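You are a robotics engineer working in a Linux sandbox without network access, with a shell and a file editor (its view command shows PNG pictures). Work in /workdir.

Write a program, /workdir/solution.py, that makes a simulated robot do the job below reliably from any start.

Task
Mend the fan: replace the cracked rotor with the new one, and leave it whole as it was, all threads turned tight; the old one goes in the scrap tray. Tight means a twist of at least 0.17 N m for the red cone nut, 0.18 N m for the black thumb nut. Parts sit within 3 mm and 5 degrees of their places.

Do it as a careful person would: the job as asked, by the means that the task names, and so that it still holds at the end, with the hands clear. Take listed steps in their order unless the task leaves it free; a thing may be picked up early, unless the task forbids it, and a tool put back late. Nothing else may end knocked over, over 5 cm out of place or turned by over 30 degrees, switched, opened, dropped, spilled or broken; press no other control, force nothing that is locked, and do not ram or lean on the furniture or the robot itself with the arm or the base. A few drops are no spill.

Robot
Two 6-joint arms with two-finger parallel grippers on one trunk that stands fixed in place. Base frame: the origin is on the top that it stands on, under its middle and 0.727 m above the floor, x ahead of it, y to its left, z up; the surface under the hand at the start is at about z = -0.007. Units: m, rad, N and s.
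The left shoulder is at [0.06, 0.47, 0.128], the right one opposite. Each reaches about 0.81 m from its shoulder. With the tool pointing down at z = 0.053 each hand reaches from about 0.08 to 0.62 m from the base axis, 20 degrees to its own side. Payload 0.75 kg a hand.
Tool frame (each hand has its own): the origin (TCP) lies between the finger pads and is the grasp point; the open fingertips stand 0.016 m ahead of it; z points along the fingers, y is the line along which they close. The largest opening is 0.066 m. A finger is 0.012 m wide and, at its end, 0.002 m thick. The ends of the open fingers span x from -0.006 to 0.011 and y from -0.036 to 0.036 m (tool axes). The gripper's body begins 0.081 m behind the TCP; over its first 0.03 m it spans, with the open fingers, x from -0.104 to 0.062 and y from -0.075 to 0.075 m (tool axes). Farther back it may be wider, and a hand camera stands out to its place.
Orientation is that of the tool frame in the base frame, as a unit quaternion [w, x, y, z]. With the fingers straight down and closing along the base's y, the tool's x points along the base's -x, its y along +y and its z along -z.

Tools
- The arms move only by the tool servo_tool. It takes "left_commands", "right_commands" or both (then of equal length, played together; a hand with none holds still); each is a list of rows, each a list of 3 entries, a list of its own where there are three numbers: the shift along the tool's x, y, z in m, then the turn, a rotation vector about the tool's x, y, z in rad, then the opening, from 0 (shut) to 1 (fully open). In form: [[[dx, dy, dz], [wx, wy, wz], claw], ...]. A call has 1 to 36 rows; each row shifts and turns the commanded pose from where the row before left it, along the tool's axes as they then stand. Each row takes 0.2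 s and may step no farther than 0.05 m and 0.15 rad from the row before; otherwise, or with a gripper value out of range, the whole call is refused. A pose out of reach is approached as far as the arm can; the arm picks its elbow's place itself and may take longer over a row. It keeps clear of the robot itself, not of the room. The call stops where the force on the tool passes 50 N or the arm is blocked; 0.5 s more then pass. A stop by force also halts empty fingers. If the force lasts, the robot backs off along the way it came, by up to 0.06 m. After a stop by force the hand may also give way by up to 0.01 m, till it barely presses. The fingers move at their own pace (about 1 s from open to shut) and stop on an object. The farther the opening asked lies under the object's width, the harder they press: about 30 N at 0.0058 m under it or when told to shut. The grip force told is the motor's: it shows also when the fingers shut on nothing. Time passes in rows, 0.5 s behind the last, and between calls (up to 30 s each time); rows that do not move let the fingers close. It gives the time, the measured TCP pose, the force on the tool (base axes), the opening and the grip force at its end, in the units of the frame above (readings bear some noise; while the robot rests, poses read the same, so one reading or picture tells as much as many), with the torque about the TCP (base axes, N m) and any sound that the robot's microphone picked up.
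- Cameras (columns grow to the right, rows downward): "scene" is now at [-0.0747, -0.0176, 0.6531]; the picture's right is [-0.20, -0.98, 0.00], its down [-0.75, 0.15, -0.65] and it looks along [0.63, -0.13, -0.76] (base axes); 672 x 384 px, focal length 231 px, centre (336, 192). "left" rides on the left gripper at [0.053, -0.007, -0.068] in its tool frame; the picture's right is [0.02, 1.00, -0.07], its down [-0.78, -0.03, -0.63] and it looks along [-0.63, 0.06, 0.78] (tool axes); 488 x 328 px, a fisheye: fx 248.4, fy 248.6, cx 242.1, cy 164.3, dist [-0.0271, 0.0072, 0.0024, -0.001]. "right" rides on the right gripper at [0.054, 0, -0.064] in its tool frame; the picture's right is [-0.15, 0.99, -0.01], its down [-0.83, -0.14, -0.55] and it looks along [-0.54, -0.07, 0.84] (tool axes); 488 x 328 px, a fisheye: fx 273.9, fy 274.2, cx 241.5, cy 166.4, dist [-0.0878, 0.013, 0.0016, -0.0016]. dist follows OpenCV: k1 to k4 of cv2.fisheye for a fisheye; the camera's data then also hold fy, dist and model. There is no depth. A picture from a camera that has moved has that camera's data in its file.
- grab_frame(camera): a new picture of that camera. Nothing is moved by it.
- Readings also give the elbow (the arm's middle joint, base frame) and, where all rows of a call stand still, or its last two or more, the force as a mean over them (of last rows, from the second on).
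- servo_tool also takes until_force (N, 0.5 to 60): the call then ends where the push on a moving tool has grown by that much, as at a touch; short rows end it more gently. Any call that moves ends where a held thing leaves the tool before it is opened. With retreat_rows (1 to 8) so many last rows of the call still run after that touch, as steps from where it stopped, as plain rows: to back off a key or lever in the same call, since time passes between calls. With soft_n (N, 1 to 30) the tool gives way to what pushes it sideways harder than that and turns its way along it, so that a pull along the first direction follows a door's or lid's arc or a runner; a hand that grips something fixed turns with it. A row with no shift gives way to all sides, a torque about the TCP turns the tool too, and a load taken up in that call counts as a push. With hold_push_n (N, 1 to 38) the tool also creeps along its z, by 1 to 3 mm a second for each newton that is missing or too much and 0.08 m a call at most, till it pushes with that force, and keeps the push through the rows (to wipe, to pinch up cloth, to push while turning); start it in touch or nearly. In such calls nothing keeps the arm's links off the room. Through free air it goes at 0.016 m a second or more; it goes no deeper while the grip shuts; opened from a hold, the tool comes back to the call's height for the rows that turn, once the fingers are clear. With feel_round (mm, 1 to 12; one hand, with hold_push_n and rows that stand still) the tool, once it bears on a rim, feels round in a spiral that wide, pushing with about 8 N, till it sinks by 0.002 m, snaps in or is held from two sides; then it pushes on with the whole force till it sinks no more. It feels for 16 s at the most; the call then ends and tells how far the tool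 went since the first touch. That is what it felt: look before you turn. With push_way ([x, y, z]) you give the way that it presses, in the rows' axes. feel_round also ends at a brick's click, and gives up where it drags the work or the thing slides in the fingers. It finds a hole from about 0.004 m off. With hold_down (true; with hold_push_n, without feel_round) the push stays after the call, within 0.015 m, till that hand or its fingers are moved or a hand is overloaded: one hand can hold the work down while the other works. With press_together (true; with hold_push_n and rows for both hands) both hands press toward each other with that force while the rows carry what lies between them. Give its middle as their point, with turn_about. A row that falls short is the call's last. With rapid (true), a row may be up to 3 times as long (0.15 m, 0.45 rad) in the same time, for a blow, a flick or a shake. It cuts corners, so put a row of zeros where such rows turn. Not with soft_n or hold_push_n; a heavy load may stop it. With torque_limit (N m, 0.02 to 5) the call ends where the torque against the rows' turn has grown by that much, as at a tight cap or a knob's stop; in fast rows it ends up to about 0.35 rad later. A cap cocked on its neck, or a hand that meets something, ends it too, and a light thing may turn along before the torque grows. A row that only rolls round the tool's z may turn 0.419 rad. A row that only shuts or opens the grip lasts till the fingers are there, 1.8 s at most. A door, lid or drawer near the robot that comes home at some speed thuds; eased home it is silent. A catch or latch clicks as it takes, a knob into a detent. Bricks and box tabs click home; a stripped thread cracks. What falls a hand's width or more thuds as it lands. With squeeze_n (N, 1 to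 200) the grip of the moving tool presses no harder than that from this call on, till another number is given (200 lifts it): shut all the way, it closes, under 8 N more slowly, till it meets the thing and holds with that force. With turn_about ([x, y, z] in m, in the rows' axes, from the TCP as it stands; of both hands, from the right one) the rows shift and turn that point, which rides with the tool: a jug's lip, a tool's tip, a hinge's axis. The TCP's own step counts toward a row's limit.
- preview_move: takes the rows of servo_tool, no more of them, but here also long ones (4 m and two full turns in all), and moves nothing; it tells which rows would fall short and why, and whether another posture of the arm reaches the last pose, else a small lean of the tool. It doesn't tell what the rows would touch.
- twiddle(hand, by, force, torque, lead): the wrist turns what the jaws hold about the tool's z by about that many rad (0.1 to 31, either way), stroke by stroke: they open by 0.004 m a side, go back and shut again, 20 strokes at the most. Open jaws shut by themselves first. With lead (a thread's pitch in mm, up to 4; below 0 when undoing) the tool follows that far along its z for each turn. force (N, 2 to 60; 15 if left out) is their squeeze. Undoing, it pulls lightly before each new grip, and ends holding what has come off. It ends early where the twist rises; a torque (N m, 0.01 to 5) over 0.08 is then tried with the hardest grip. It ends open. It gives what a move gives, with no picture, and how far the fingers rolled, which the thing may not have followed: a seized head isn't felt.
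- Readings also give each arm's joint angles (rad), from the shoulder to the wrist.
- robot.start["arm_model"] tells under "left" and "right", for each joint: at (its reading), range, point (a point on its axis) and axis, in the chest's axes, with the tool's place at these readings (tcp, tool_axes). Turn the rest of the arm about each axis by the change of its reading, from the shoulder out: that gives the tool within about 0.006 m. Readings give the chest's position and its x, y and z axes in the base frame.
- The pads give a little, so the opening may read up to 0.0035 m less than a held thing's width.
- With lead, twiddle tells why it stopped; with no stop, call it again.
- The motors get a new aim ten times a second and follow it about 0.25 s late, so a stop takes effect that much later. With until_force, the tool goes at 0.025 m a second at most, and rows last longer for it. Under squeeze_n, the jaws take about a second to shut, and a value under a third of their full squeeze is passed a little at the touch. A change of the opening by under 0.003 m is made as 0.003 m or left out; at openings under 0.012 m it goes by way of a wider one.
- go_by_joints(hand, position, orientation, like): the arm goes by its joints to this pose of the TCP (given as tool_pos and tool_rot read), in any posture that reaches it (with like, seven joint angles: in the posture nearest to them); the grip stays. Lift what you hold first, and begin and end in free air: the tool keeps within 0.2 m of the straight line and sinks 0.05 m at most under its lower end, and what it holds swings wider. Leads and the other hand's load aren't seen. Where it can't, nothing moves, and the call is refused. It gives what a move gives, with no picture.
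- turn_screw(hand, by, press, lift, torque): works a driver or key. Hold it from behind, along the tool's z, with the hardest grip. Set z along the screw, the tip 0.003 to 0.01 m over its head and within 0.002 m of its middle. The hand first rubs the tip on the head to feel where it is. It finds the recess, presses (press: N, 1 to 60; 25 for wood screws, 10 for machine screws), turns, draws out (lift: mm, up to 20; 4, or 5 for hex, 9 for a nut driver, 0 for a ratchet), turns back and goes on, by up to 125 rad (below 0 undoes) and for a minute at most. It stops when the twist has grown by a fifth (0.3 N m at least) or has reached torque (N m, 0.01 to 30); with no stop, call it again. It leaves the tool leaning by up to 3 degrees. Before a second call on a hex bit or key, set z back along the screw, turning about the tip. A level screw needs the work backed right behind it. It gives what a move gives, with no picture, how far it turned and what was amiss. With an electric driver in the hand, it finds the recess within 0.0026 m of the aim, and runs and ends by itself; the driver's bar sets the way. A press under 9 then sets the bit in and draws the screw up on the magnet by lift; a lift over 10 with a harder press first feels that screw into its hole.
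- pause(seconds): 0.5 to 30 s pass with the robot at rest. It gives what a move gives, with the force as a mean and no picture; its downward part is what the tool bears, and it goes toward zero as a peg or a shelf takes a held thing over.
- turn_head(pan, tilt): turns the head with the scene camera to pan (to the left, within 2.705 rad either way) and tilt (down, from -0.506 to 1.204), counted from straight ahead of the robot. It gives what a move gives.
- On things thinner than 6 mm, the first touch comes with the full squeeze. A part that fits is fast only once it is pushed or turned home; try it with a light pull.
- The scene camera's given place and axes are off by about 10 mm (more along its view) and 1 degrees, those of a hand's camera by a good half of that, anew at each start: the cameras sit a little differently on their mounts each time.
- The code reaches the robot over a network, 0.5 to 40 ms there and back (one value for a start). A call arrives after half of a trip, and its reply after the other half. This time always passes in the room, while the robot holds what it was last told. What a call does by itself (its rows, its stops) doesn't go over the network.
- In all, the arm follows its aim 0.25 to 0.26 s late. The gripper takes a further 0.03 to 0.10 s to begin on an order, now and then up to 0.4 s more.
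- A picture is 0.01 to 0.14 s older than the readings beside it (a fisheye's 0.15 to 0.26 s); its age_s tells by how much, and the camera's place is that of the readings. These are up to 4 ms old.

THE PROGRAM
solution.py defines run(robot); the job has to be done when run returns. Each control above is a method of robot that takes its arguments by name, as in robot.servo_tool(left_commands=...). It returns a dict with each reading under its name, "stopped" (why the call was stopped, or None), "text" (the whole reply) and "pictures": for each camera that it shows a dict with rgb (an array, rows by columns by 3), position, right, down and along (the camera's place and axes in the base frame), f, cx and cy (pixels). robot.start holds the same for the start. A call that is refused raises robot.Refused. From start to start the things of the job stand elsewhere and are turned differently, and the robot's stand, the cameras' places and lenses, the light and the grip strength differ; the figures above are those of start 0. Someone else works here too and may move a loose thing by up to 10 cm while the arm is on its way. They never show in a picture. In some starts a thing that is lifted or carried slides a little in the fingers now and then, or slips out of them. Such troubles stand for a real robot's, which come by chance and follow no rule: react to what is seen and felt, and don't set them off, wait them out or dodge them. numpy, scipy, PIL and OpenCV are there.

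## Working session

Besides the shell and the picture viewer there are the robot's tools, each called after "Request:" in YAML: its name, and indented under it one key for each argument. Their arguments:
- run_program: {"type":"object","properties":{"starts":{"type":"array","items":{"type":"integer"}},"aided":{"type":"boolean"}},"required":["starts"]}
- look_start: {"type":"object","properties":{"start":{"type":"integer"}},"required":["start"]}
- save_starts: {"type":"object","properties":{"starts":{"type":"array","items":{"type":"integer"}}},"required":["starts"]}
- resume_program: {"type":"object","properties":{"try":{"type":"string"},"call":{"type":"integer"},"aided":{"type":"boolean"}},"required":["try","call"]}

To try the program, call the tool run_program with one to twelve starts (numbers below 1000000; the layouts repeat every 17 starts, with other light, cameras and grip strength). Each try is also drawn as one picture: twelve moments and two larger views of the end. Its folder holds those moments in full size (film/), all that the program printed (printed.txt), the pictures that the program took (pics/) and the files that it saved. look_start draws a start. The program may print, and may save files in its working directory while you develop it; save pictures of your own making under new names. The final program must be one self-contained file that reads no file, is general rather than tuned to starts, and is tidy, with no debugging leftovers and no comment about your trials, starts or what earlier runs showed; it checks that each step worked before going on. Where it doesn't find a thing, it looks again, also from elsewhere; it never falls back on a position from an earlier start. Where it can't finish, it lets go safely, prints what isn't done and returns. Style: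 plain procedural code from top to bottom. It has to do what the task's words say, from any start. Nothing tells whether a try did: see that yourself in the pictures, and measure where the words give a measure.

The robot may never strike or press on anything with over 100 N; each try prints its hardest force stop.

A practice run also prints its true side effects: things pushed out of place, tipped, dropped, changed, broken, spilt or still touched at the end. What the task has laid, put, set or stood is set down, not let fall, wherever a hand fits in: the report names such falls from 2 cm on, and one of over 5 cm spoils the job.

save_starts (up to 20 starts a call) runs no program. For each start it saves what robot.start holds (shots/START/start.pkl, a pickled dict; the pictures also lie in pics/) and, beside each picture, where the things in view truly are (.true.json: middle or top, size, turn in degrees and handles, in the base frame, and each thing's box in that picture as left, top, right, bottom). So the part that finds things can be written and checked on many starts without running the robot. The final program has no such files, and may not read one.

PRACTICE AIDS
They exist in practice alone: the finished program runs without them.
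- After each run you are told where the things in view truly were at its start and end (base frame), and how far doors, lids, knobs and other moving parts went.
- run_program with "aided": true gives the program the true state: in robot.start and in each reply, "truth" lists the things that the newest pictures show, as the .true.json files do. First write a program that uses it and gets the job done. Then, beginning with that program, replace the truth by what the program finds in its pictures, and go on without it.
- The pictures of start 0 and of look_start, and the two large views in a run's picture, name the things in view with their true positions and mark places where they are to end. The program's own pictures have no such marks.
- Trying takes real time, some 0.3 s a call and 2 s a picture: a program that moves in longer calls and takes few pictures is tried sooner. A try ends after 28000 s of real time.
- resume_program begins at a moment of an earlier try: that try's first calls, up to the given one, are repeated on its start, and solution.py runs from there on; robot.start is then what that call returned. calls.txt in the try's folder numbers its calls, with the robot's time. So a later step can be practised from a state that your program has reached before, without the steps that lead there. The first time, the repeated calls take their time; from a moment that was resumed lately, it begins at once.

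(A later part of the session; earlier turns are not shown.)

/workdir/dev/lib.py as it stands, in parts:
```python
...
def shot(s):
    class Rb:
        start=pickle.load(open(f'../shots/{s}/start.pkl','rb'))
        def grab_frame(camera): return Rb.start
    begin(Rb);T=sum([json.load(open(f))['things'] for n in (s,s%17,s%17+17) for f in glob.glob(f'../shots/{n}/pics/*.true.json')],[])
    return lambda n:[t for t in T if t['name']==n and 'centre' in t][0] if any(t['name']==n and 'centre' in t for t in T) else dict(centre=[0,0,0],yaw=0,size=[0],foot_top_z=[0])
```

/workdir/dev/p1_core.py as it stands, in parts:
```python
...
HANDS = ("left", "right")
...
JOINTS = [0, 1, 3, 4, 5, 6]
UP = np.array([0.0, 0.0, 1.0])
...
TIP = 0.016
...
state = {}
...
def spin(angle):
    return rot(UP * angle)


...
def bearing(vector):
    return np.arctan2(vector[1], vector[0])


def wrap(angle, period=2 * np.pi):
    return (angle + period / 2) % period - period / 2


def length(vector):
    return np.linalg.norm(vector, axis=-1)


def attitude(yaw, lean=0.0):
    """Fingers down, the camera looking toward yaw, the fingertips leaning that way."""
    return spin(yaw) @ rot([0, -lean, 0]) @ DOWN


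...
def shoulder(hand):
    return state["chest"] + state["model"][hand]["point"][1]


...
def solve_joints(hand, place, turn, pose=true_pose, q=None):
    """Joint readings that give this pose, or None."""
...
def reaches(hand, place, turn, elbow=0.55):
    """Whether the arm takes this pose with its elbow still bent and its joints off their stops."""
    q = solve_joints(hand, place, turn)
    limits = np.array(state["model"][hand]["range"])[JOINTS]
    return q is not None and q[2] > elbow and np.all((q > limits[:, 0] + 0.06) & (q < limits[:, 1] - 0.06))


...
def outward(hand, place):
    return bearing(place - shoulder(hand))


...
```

View /workdir/pics/b.png

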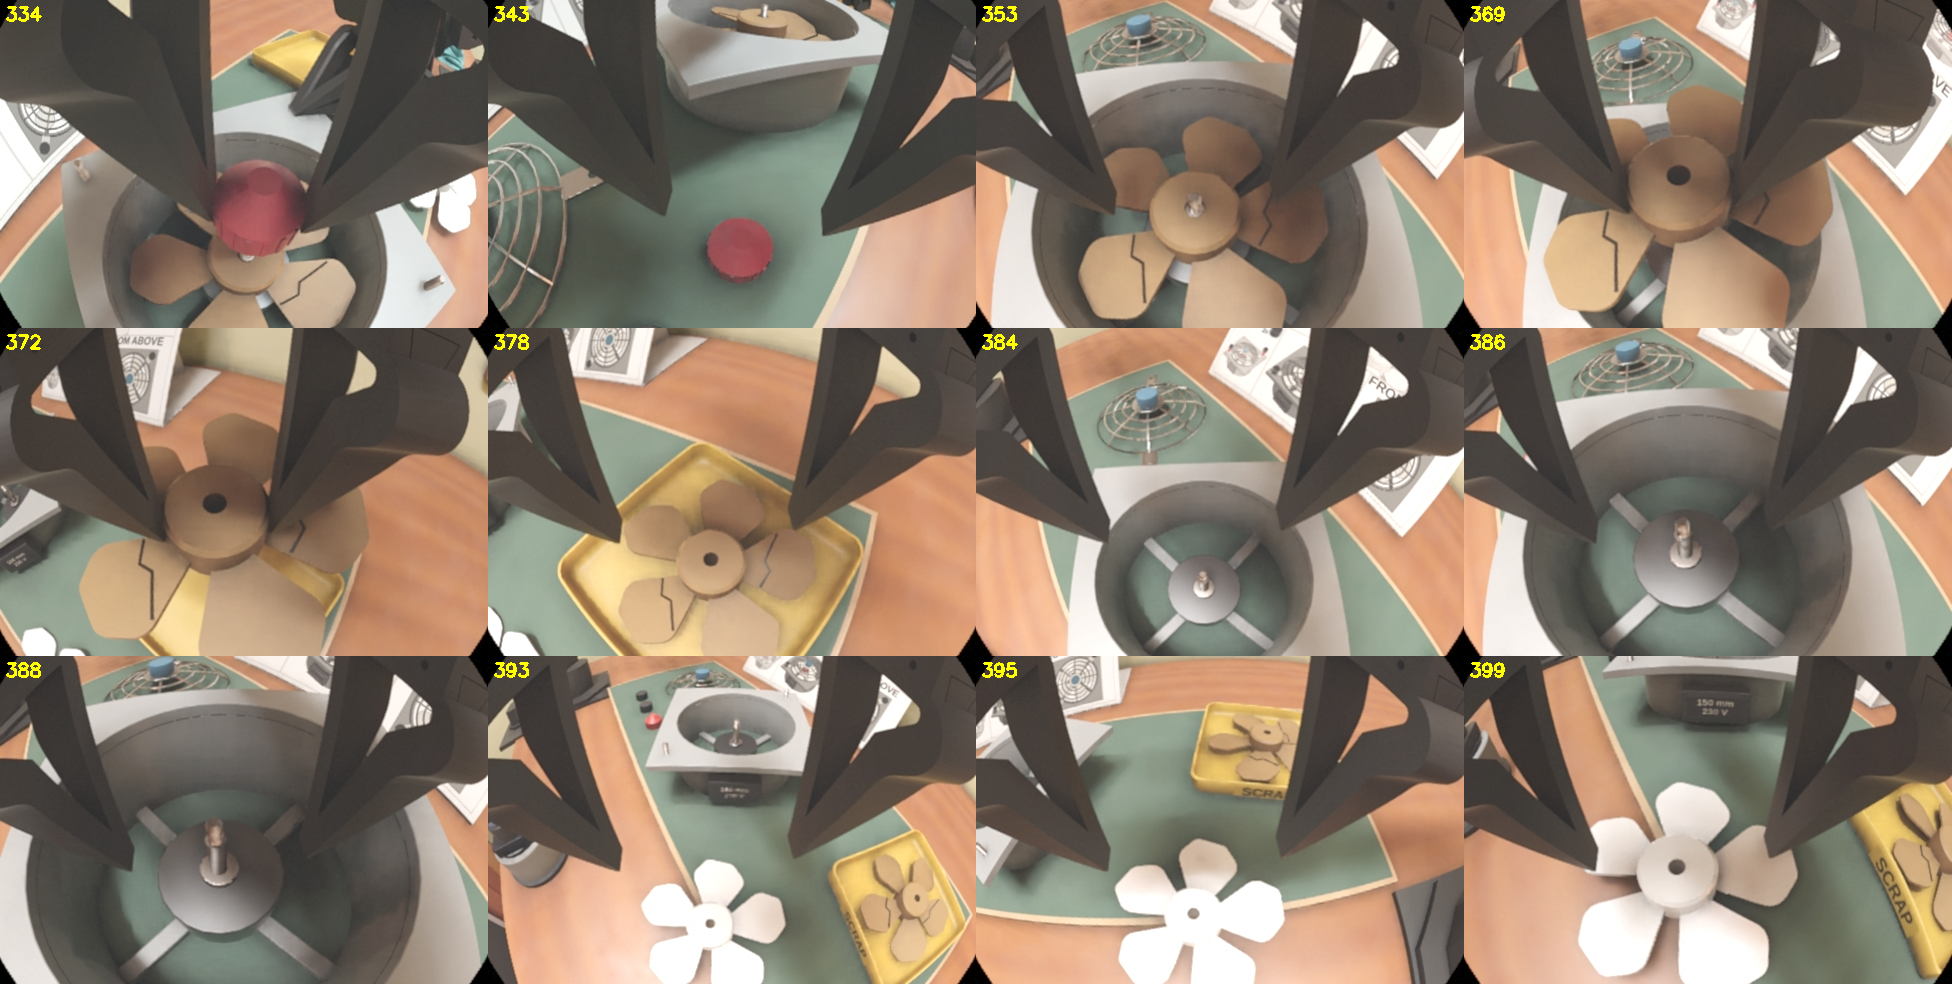

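View /workdir/pics/a.png

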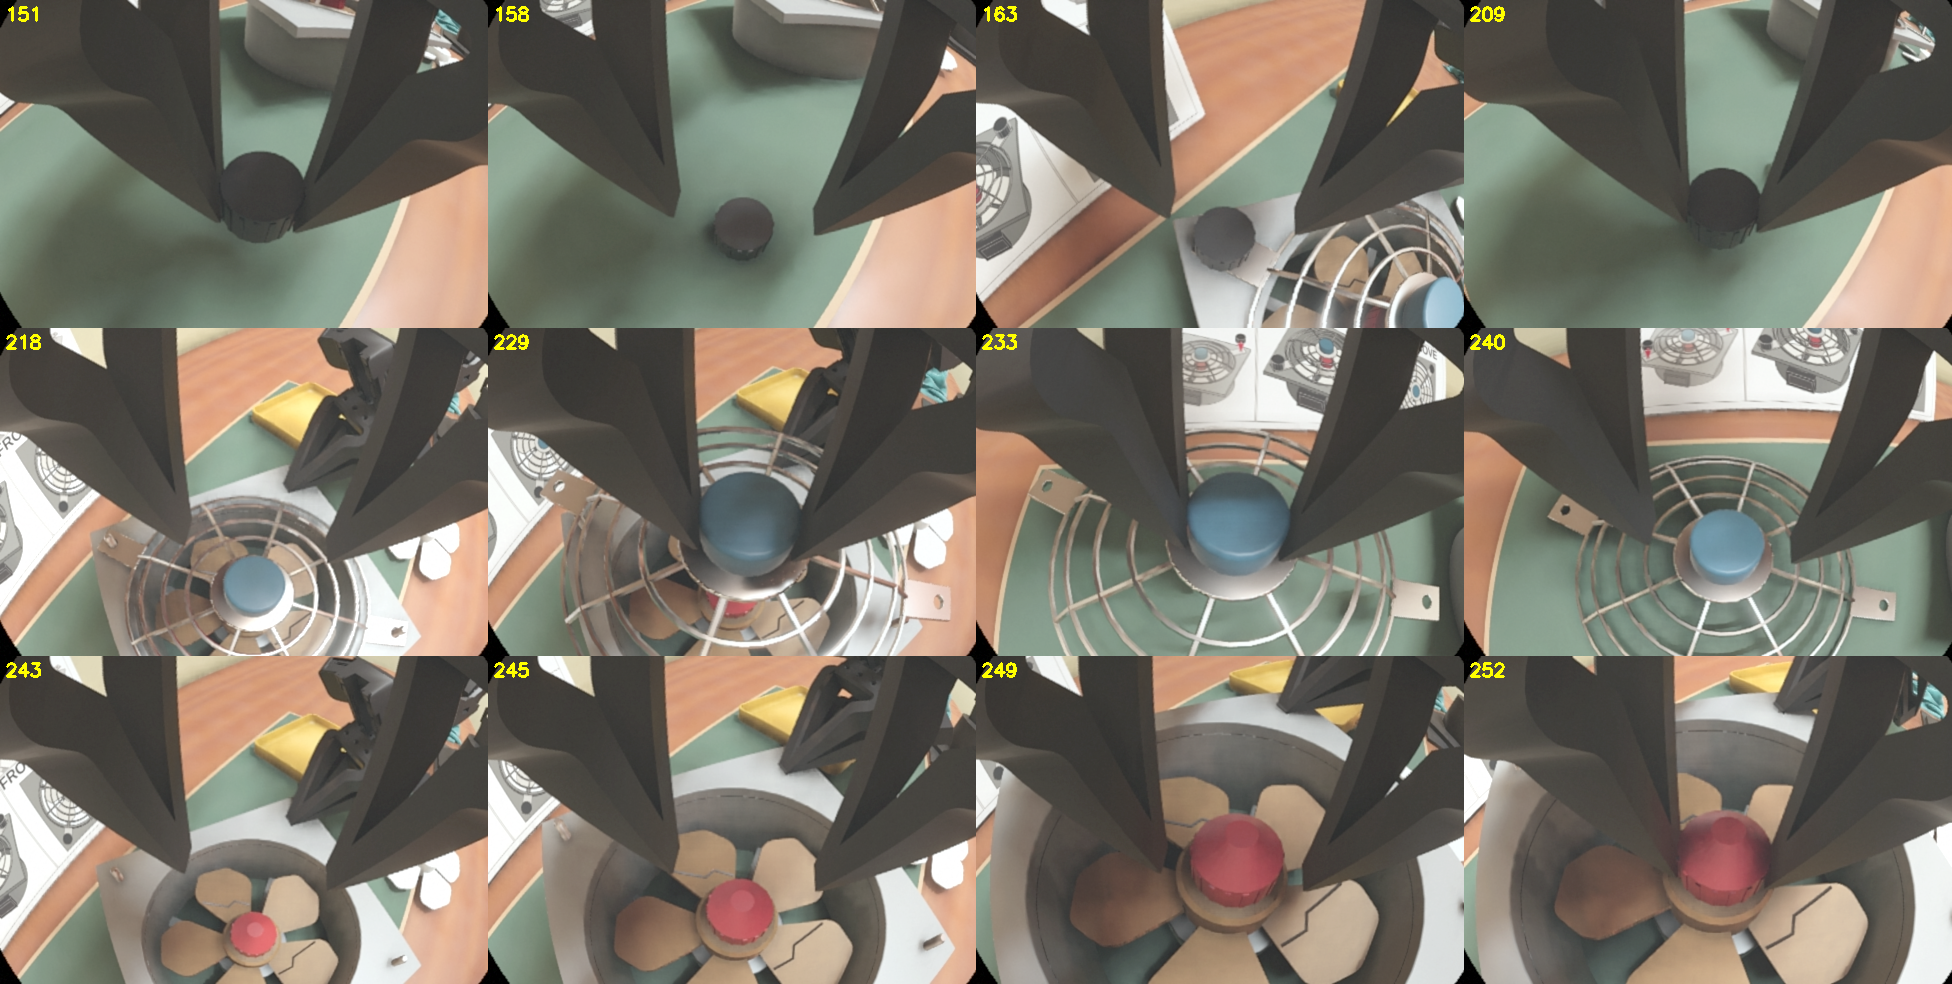

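```bash
cd /workdir/dev && cat > t_r.py <<'E'
from lib import *
np.set_printoptions(precision=2)
others={}
for s in range(37):
    g=shot(s)
    T=sum([json.load(open(f))['things'] for f in glob.glob(f'../shots/{s}/pics/*.true.json')],[])
    for t in T:
        if 'centre' in t and not any(w in t['name'] for w in('fan','nut','rotor','guard','tray')): others[(s,t['name'])]=t['centre']
    if s<17:
        f=g('exhaust fan frame');c=np.array(f['centre']);k=f['size'][0]/.19;z=f['foot_top_z'][0]
        p=np.r_[c[:2],z+0.112*k];n=np.array(g('black thumb nut')['centre'])-c
        print(s,c[:2],'k%.2f'%k,'diag',round(np.degrees(wrap(bearing(n),np.pi))),[(round(length((p-shoulder(h))[:2]),3),[int(bool(reaches(h,p+UP*d,attitude(outward(h,p))))) for d in(0,.03,.06)]) for h in HANDS],'b',np.array(g('fan repair board')['centre'][:2]),round(g('fan repair board')['yaw']),'r',np.array(g('new rotor')['centre'][:2]),'t',np.array(g('scrap tray')['centre'][:2]))
print(others)
print(np.array(state['model']['right']['range'])[JOINTS].tolist())
h='right'
for dh in(0,.15,.25,.35):
  for lean in(1.08,):
    spot=np.r_[.336,-.078,.072];turn=attitude(outward(h,spot)+dh,lean)@spin(np.pi/2)
    for seed in(None,[1,.5,1.2,0,-.5,-1.5],[1,.5,1.2,1,.5,-1.5],[1,.5,1.2,-1,.5,-1.5]):
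        print(dh,[solve_joints(h,spot-turn[:,2]*TIP+UP*u,turn,q=seed and np.array(seed,float)) for u in(0,.03,.09)])
for p in([.165,.31],[.165,.35],[.14,.35],[.2,.38]): p=np.r_[p,.02];print(p,reaches('left',p,attitude(outward('left',p))),reaches('left',p+UP*.14,attitude(outward('left',p))))
E
python3 t_r.py
```

```text
0 [0.31 0.16] k0.96 diag -54 [(0.397, [1, 1, 1]), (0.674, [0, 0, 0])] b [0.33 0.07] -89 r [ 0.22 -0.09] t [ 0.38 -0.23]
1 [0.4  0.09] k0.99 diag -80 [(0.506, [1, 1, 1]), (0.657, [0, 0, 0])] b [0.34 0.04] -93 r [ 0.22 -0.13] t [ 0.38 -0.28]
2 [0.31 0.04] k1.03 diag -3 [(0.492, [1, 1, 1]), (0.57, [0, 0, 0])] b [ 0.31 -0.  ] -92 r [ 0.19 -0.16] t [ 0.36 -0.33]
3 [0.35 0.06] k1.04 diag -47 [(0.499, [1, 1, 1]), (0.605, [0, 0, 0])] b [0.36 0.05] -96 r [ 0.18 -0.16] t [ 0.4  -0.25]
4 [0.24 0.1 ] k1.01 diag 3 [(0.408, [1, 1, 1]), (0.6, [0, 0, 0])] b [ 0.28 -0.03] -84 r [ 0.29 -0.12] t [ 0.37 -0.33]
5 [0.36 0.03] k0.99 diag -27 [(0.532, [1, 1, 1]), (0.583, [0, 0, 0])] b [ 0.33 -0.04] -87 r [ 0.23 -0.24] t [ 0.41 -0.34]
6 [ 0.32 -0.01] k0.99 diag -36 [(0.55, [1, 1, 0]), (0.528, [1, 1, 1])] b [ 0.3  -0.04] -85 r [ 0.26 -0.24] t [ 0.39 -0.35]
7 [0.32 0.09] k1.02 diag -48 [(0.463, [1, 1, 1]), (0.612, [0, 0, 0])] b [0.33 0.05] -91 r [ 0.17 -0.16] t [ 0.37 -0.26]
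8 [0.34 0.17] k1.08 diag -7 [(0.406, [1, 1, 1]), (0.699, [0, 0, 0])] b [0.35 0.07] -91 r [ 0.2  -0.07] t [ 0.4  -0.22]
9 [0.35 0.07] k0.95 diag 11 [(0.497, [1, 1, 1]), (0.612, [0, 0, 0])] b [0.31 0.02] -88 r [ 0.17 -0.18] t [ 0.36 -0.27]
10 [0.4  0.07] k0.94 diag -69 [(0.527, [1, 1, 1]), (0.637, [0, 0, 0])] b [0.36 0.04] -88 r [ 0.26 -0.12] t [ 0.41 -0.27]
11 [0.25 0.18] k0.94 diag -40 [(0.35, [1, 1, 1]), (0.673, [0, 0, 0])] b [0.31 0.02] -88 r [ 0.21 -0.16] t [ 0.39 -0.28]
12 [0.3 0.1] k1.05 diag -27 [(0.441, [1, 1, 1]), (0.615, [0, 0, 0])] b [ 0.34 -0.01] -84 r [ 0.24 -0.14] t [ 0.43 -0.33]
13 [0.34 0.02] k1.06 diag -58 [(0.529, [1, 1, 1]), (0.567, [0, 0, 0])] b [0.3  0.01] -93 r [ 0.26 -0.15] t [ 0.36 -0.3 ]
14 [0.35 0.15] k1.06 diag 11 [(0.437, [1, 1, 1]), (0.683, [0, 0, 0])] b [0.32 0.05] -94 r [ 0.18 -0.1 ] t [ 0.36 -0.27]
15 [0.3  0.13] k1.07 diag 82 [(0.419, [1, 1, 1]), (0.644, [0, 0, 0])] b [0.33 0.01] -90 r [ 0.23 -0.12] t [ 0.38 -0.26]
16 [0.28 0.14] k0.96 diag -28 [(0.396, [1, 1, 1]), (0.652, [0, 0, 0])] b [ 0.3 -0. ] -90 r [ 0.26 -0.09] t [ 0.36 -0.32]
{(28, 'small teal t-shirt'): [0.159, -0.755, 0.03]}
[[-3.05433, 3.05433], [-1.81514, 1.22173], [0.03491, 3.10669], [-3.05433, 3.05433], [-1.8326, 2.19911], [-3.05433, 3.05433]]
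0 [array([ 0.96,  0.17,  2.33, -0.  , -0.44,  1.57]), array([ 0.96,  0.08,  2.31, -0.  , -0.32,  1.57]), array([ 0.96, -0.06,  2.23, -0.01, -0.1 ,  1.58])]
0 [array([ 0.96,  0.17,  2.33, -0.  , -0.44,  1.57]), array([ 0.96,  0.08,  2.31, -0.  , -0.32,  1.57]), array([ 0.96, -0.06,  2.23, -0.01, -0.1 ,  1.58])]
0 [array([ 0.96,  0.17,  2.33,  3.14,  0.44, -1.57]), array([ 0.96,  0.08,  2.31,  3.14,  0.33, -1.57]), array([ 0.96, -0.06,  2.23,  3.13,  0.1 , -1.56])]
0 [array([ 0.96,  0.17,  2.33, -3.14,  0.44, -1.57]), array([ 0.96,  0.08,  2.31, -3.14,  0.33, -1.57]), array([ 0.96, -0.06,  2.23, -3.15,  0.1 , -1.56])]
0.15 [array([ 0.86,  0.18,  2.32,  2.64,  0.47, -1.24]), array([ 0.86,  0.09,  2.29,  2.51,  0.38, -1.09]), array([ 0.86, -0.05,  2.21,  1.94,  0.23, -0.5 ])]
0.15 [array([ 0.86,  0.18,  2.32, -0.5 , -0.47,  1.91]), array([ 0.86,  0.09,  2.29, -0.63, -0.38,  2.05]), array([ 0.86, -0.05,  2.21,  1.94,  0.23, -0.5 ])]
0.15 [array([ 0.86,  0.18,  2.32,  2.64,  0.47, -1.24]), array([ 0.86,  0.09,  2.29,  2.51,  0.38, -1.09]), array([ 0.86, -0.05,  2.21,  1.94,  0.23, -0.5 ])]
0.15 [array([ 0.86,  0.18,  2.32, -3.64,  0.47, -1.24]), array([ 0.86,  0.09,  2.29, -3.77,  0.38, -1.09]), array([ 0.86, -0.05,  2.21, -4.34,  0.23, -0.5 ])]
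0.25 [array([ 0.8 ,  0.19,  2.29,  2.36,  0.52, -1.06]), array([ 0.8 ,  0.11,  2.27,  2.2 ,  0.45, -0.88]), array([ 0.8 , -0.03,  2.19,  1.73,  0.36, -0.37])]
0.25 [array([ 0.8 ,  0.19,  2.29, -0.78, -0.52,  2.08]), array([ 0.8 ,  0.11,  2.27, -0.94, -0.45,  2.26]), array([ 0.8 , -0.03,  2.19,  1.73,  0.36, -0.37])]
0.25 [array([ 0.8 ,  0.19,  2.29,  2.36,  0.52, -1.06]), array([ 0.8 ,  0.11,  2.27,  2.2 ,  0.45, -0.88]), array([ 0.8 , -0.03,  2.19,  1.73,  0.36, -0.37])]
0.25 [array([ 0.8 ,  0.19,  2.29, -3.92,  0.52, -1.06]), array([ 0.8 ,  0.11,  2.27, -4.08,  0.45, -0.88]), array([ 0.8 , -0.03,  2.19, -4.55,  0.36, -0.37])]
0.35 [array([ 0.74,  0.21,  2.26,  2.12,  0.59, -0.93]), array([ 0.74,  0.13,  2.24,  1.97,  0.54, -0.75]), array([ 0.74, -0.01,  2.16,  1.6 ,  0.49, -0.33])]
0.35 [array([ 0.74,  0.21,  2.26, -1.02, -0.59,  2.21]), array([ 0.74,  0.13,  2.24, -1.17, -0.54,  2.39]), array([ 0.74, -0.01,  2.16,  4.74, -0.49, -3.47])]
0.35 [array([ 0.74,  0.21,  2.26,  2.12,  0.59, -0.93]), array([ 0.74,  0.13,  2.24,  1.97,  0.54, -0.75]), array([ 0.74, -0.01,  2.16,  1.6 ,  0.49, -0.33])]
0.35 [array([ 0.74,  0.21,  2.26, -4.16,  0.59, -0.93]), array([ 0.74,  0.13,  2.24, -4.31,  0.54, -0.75]), array([ 0.74, -0.01,  2.16, -4.68,  0.49, -0.33])]
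[0.17 0.31 0.02] True True
[0.17 0.35 0.02] True True
[0.14 0.35 0.02] True True
[0.2  0.38 0.02] True True
```

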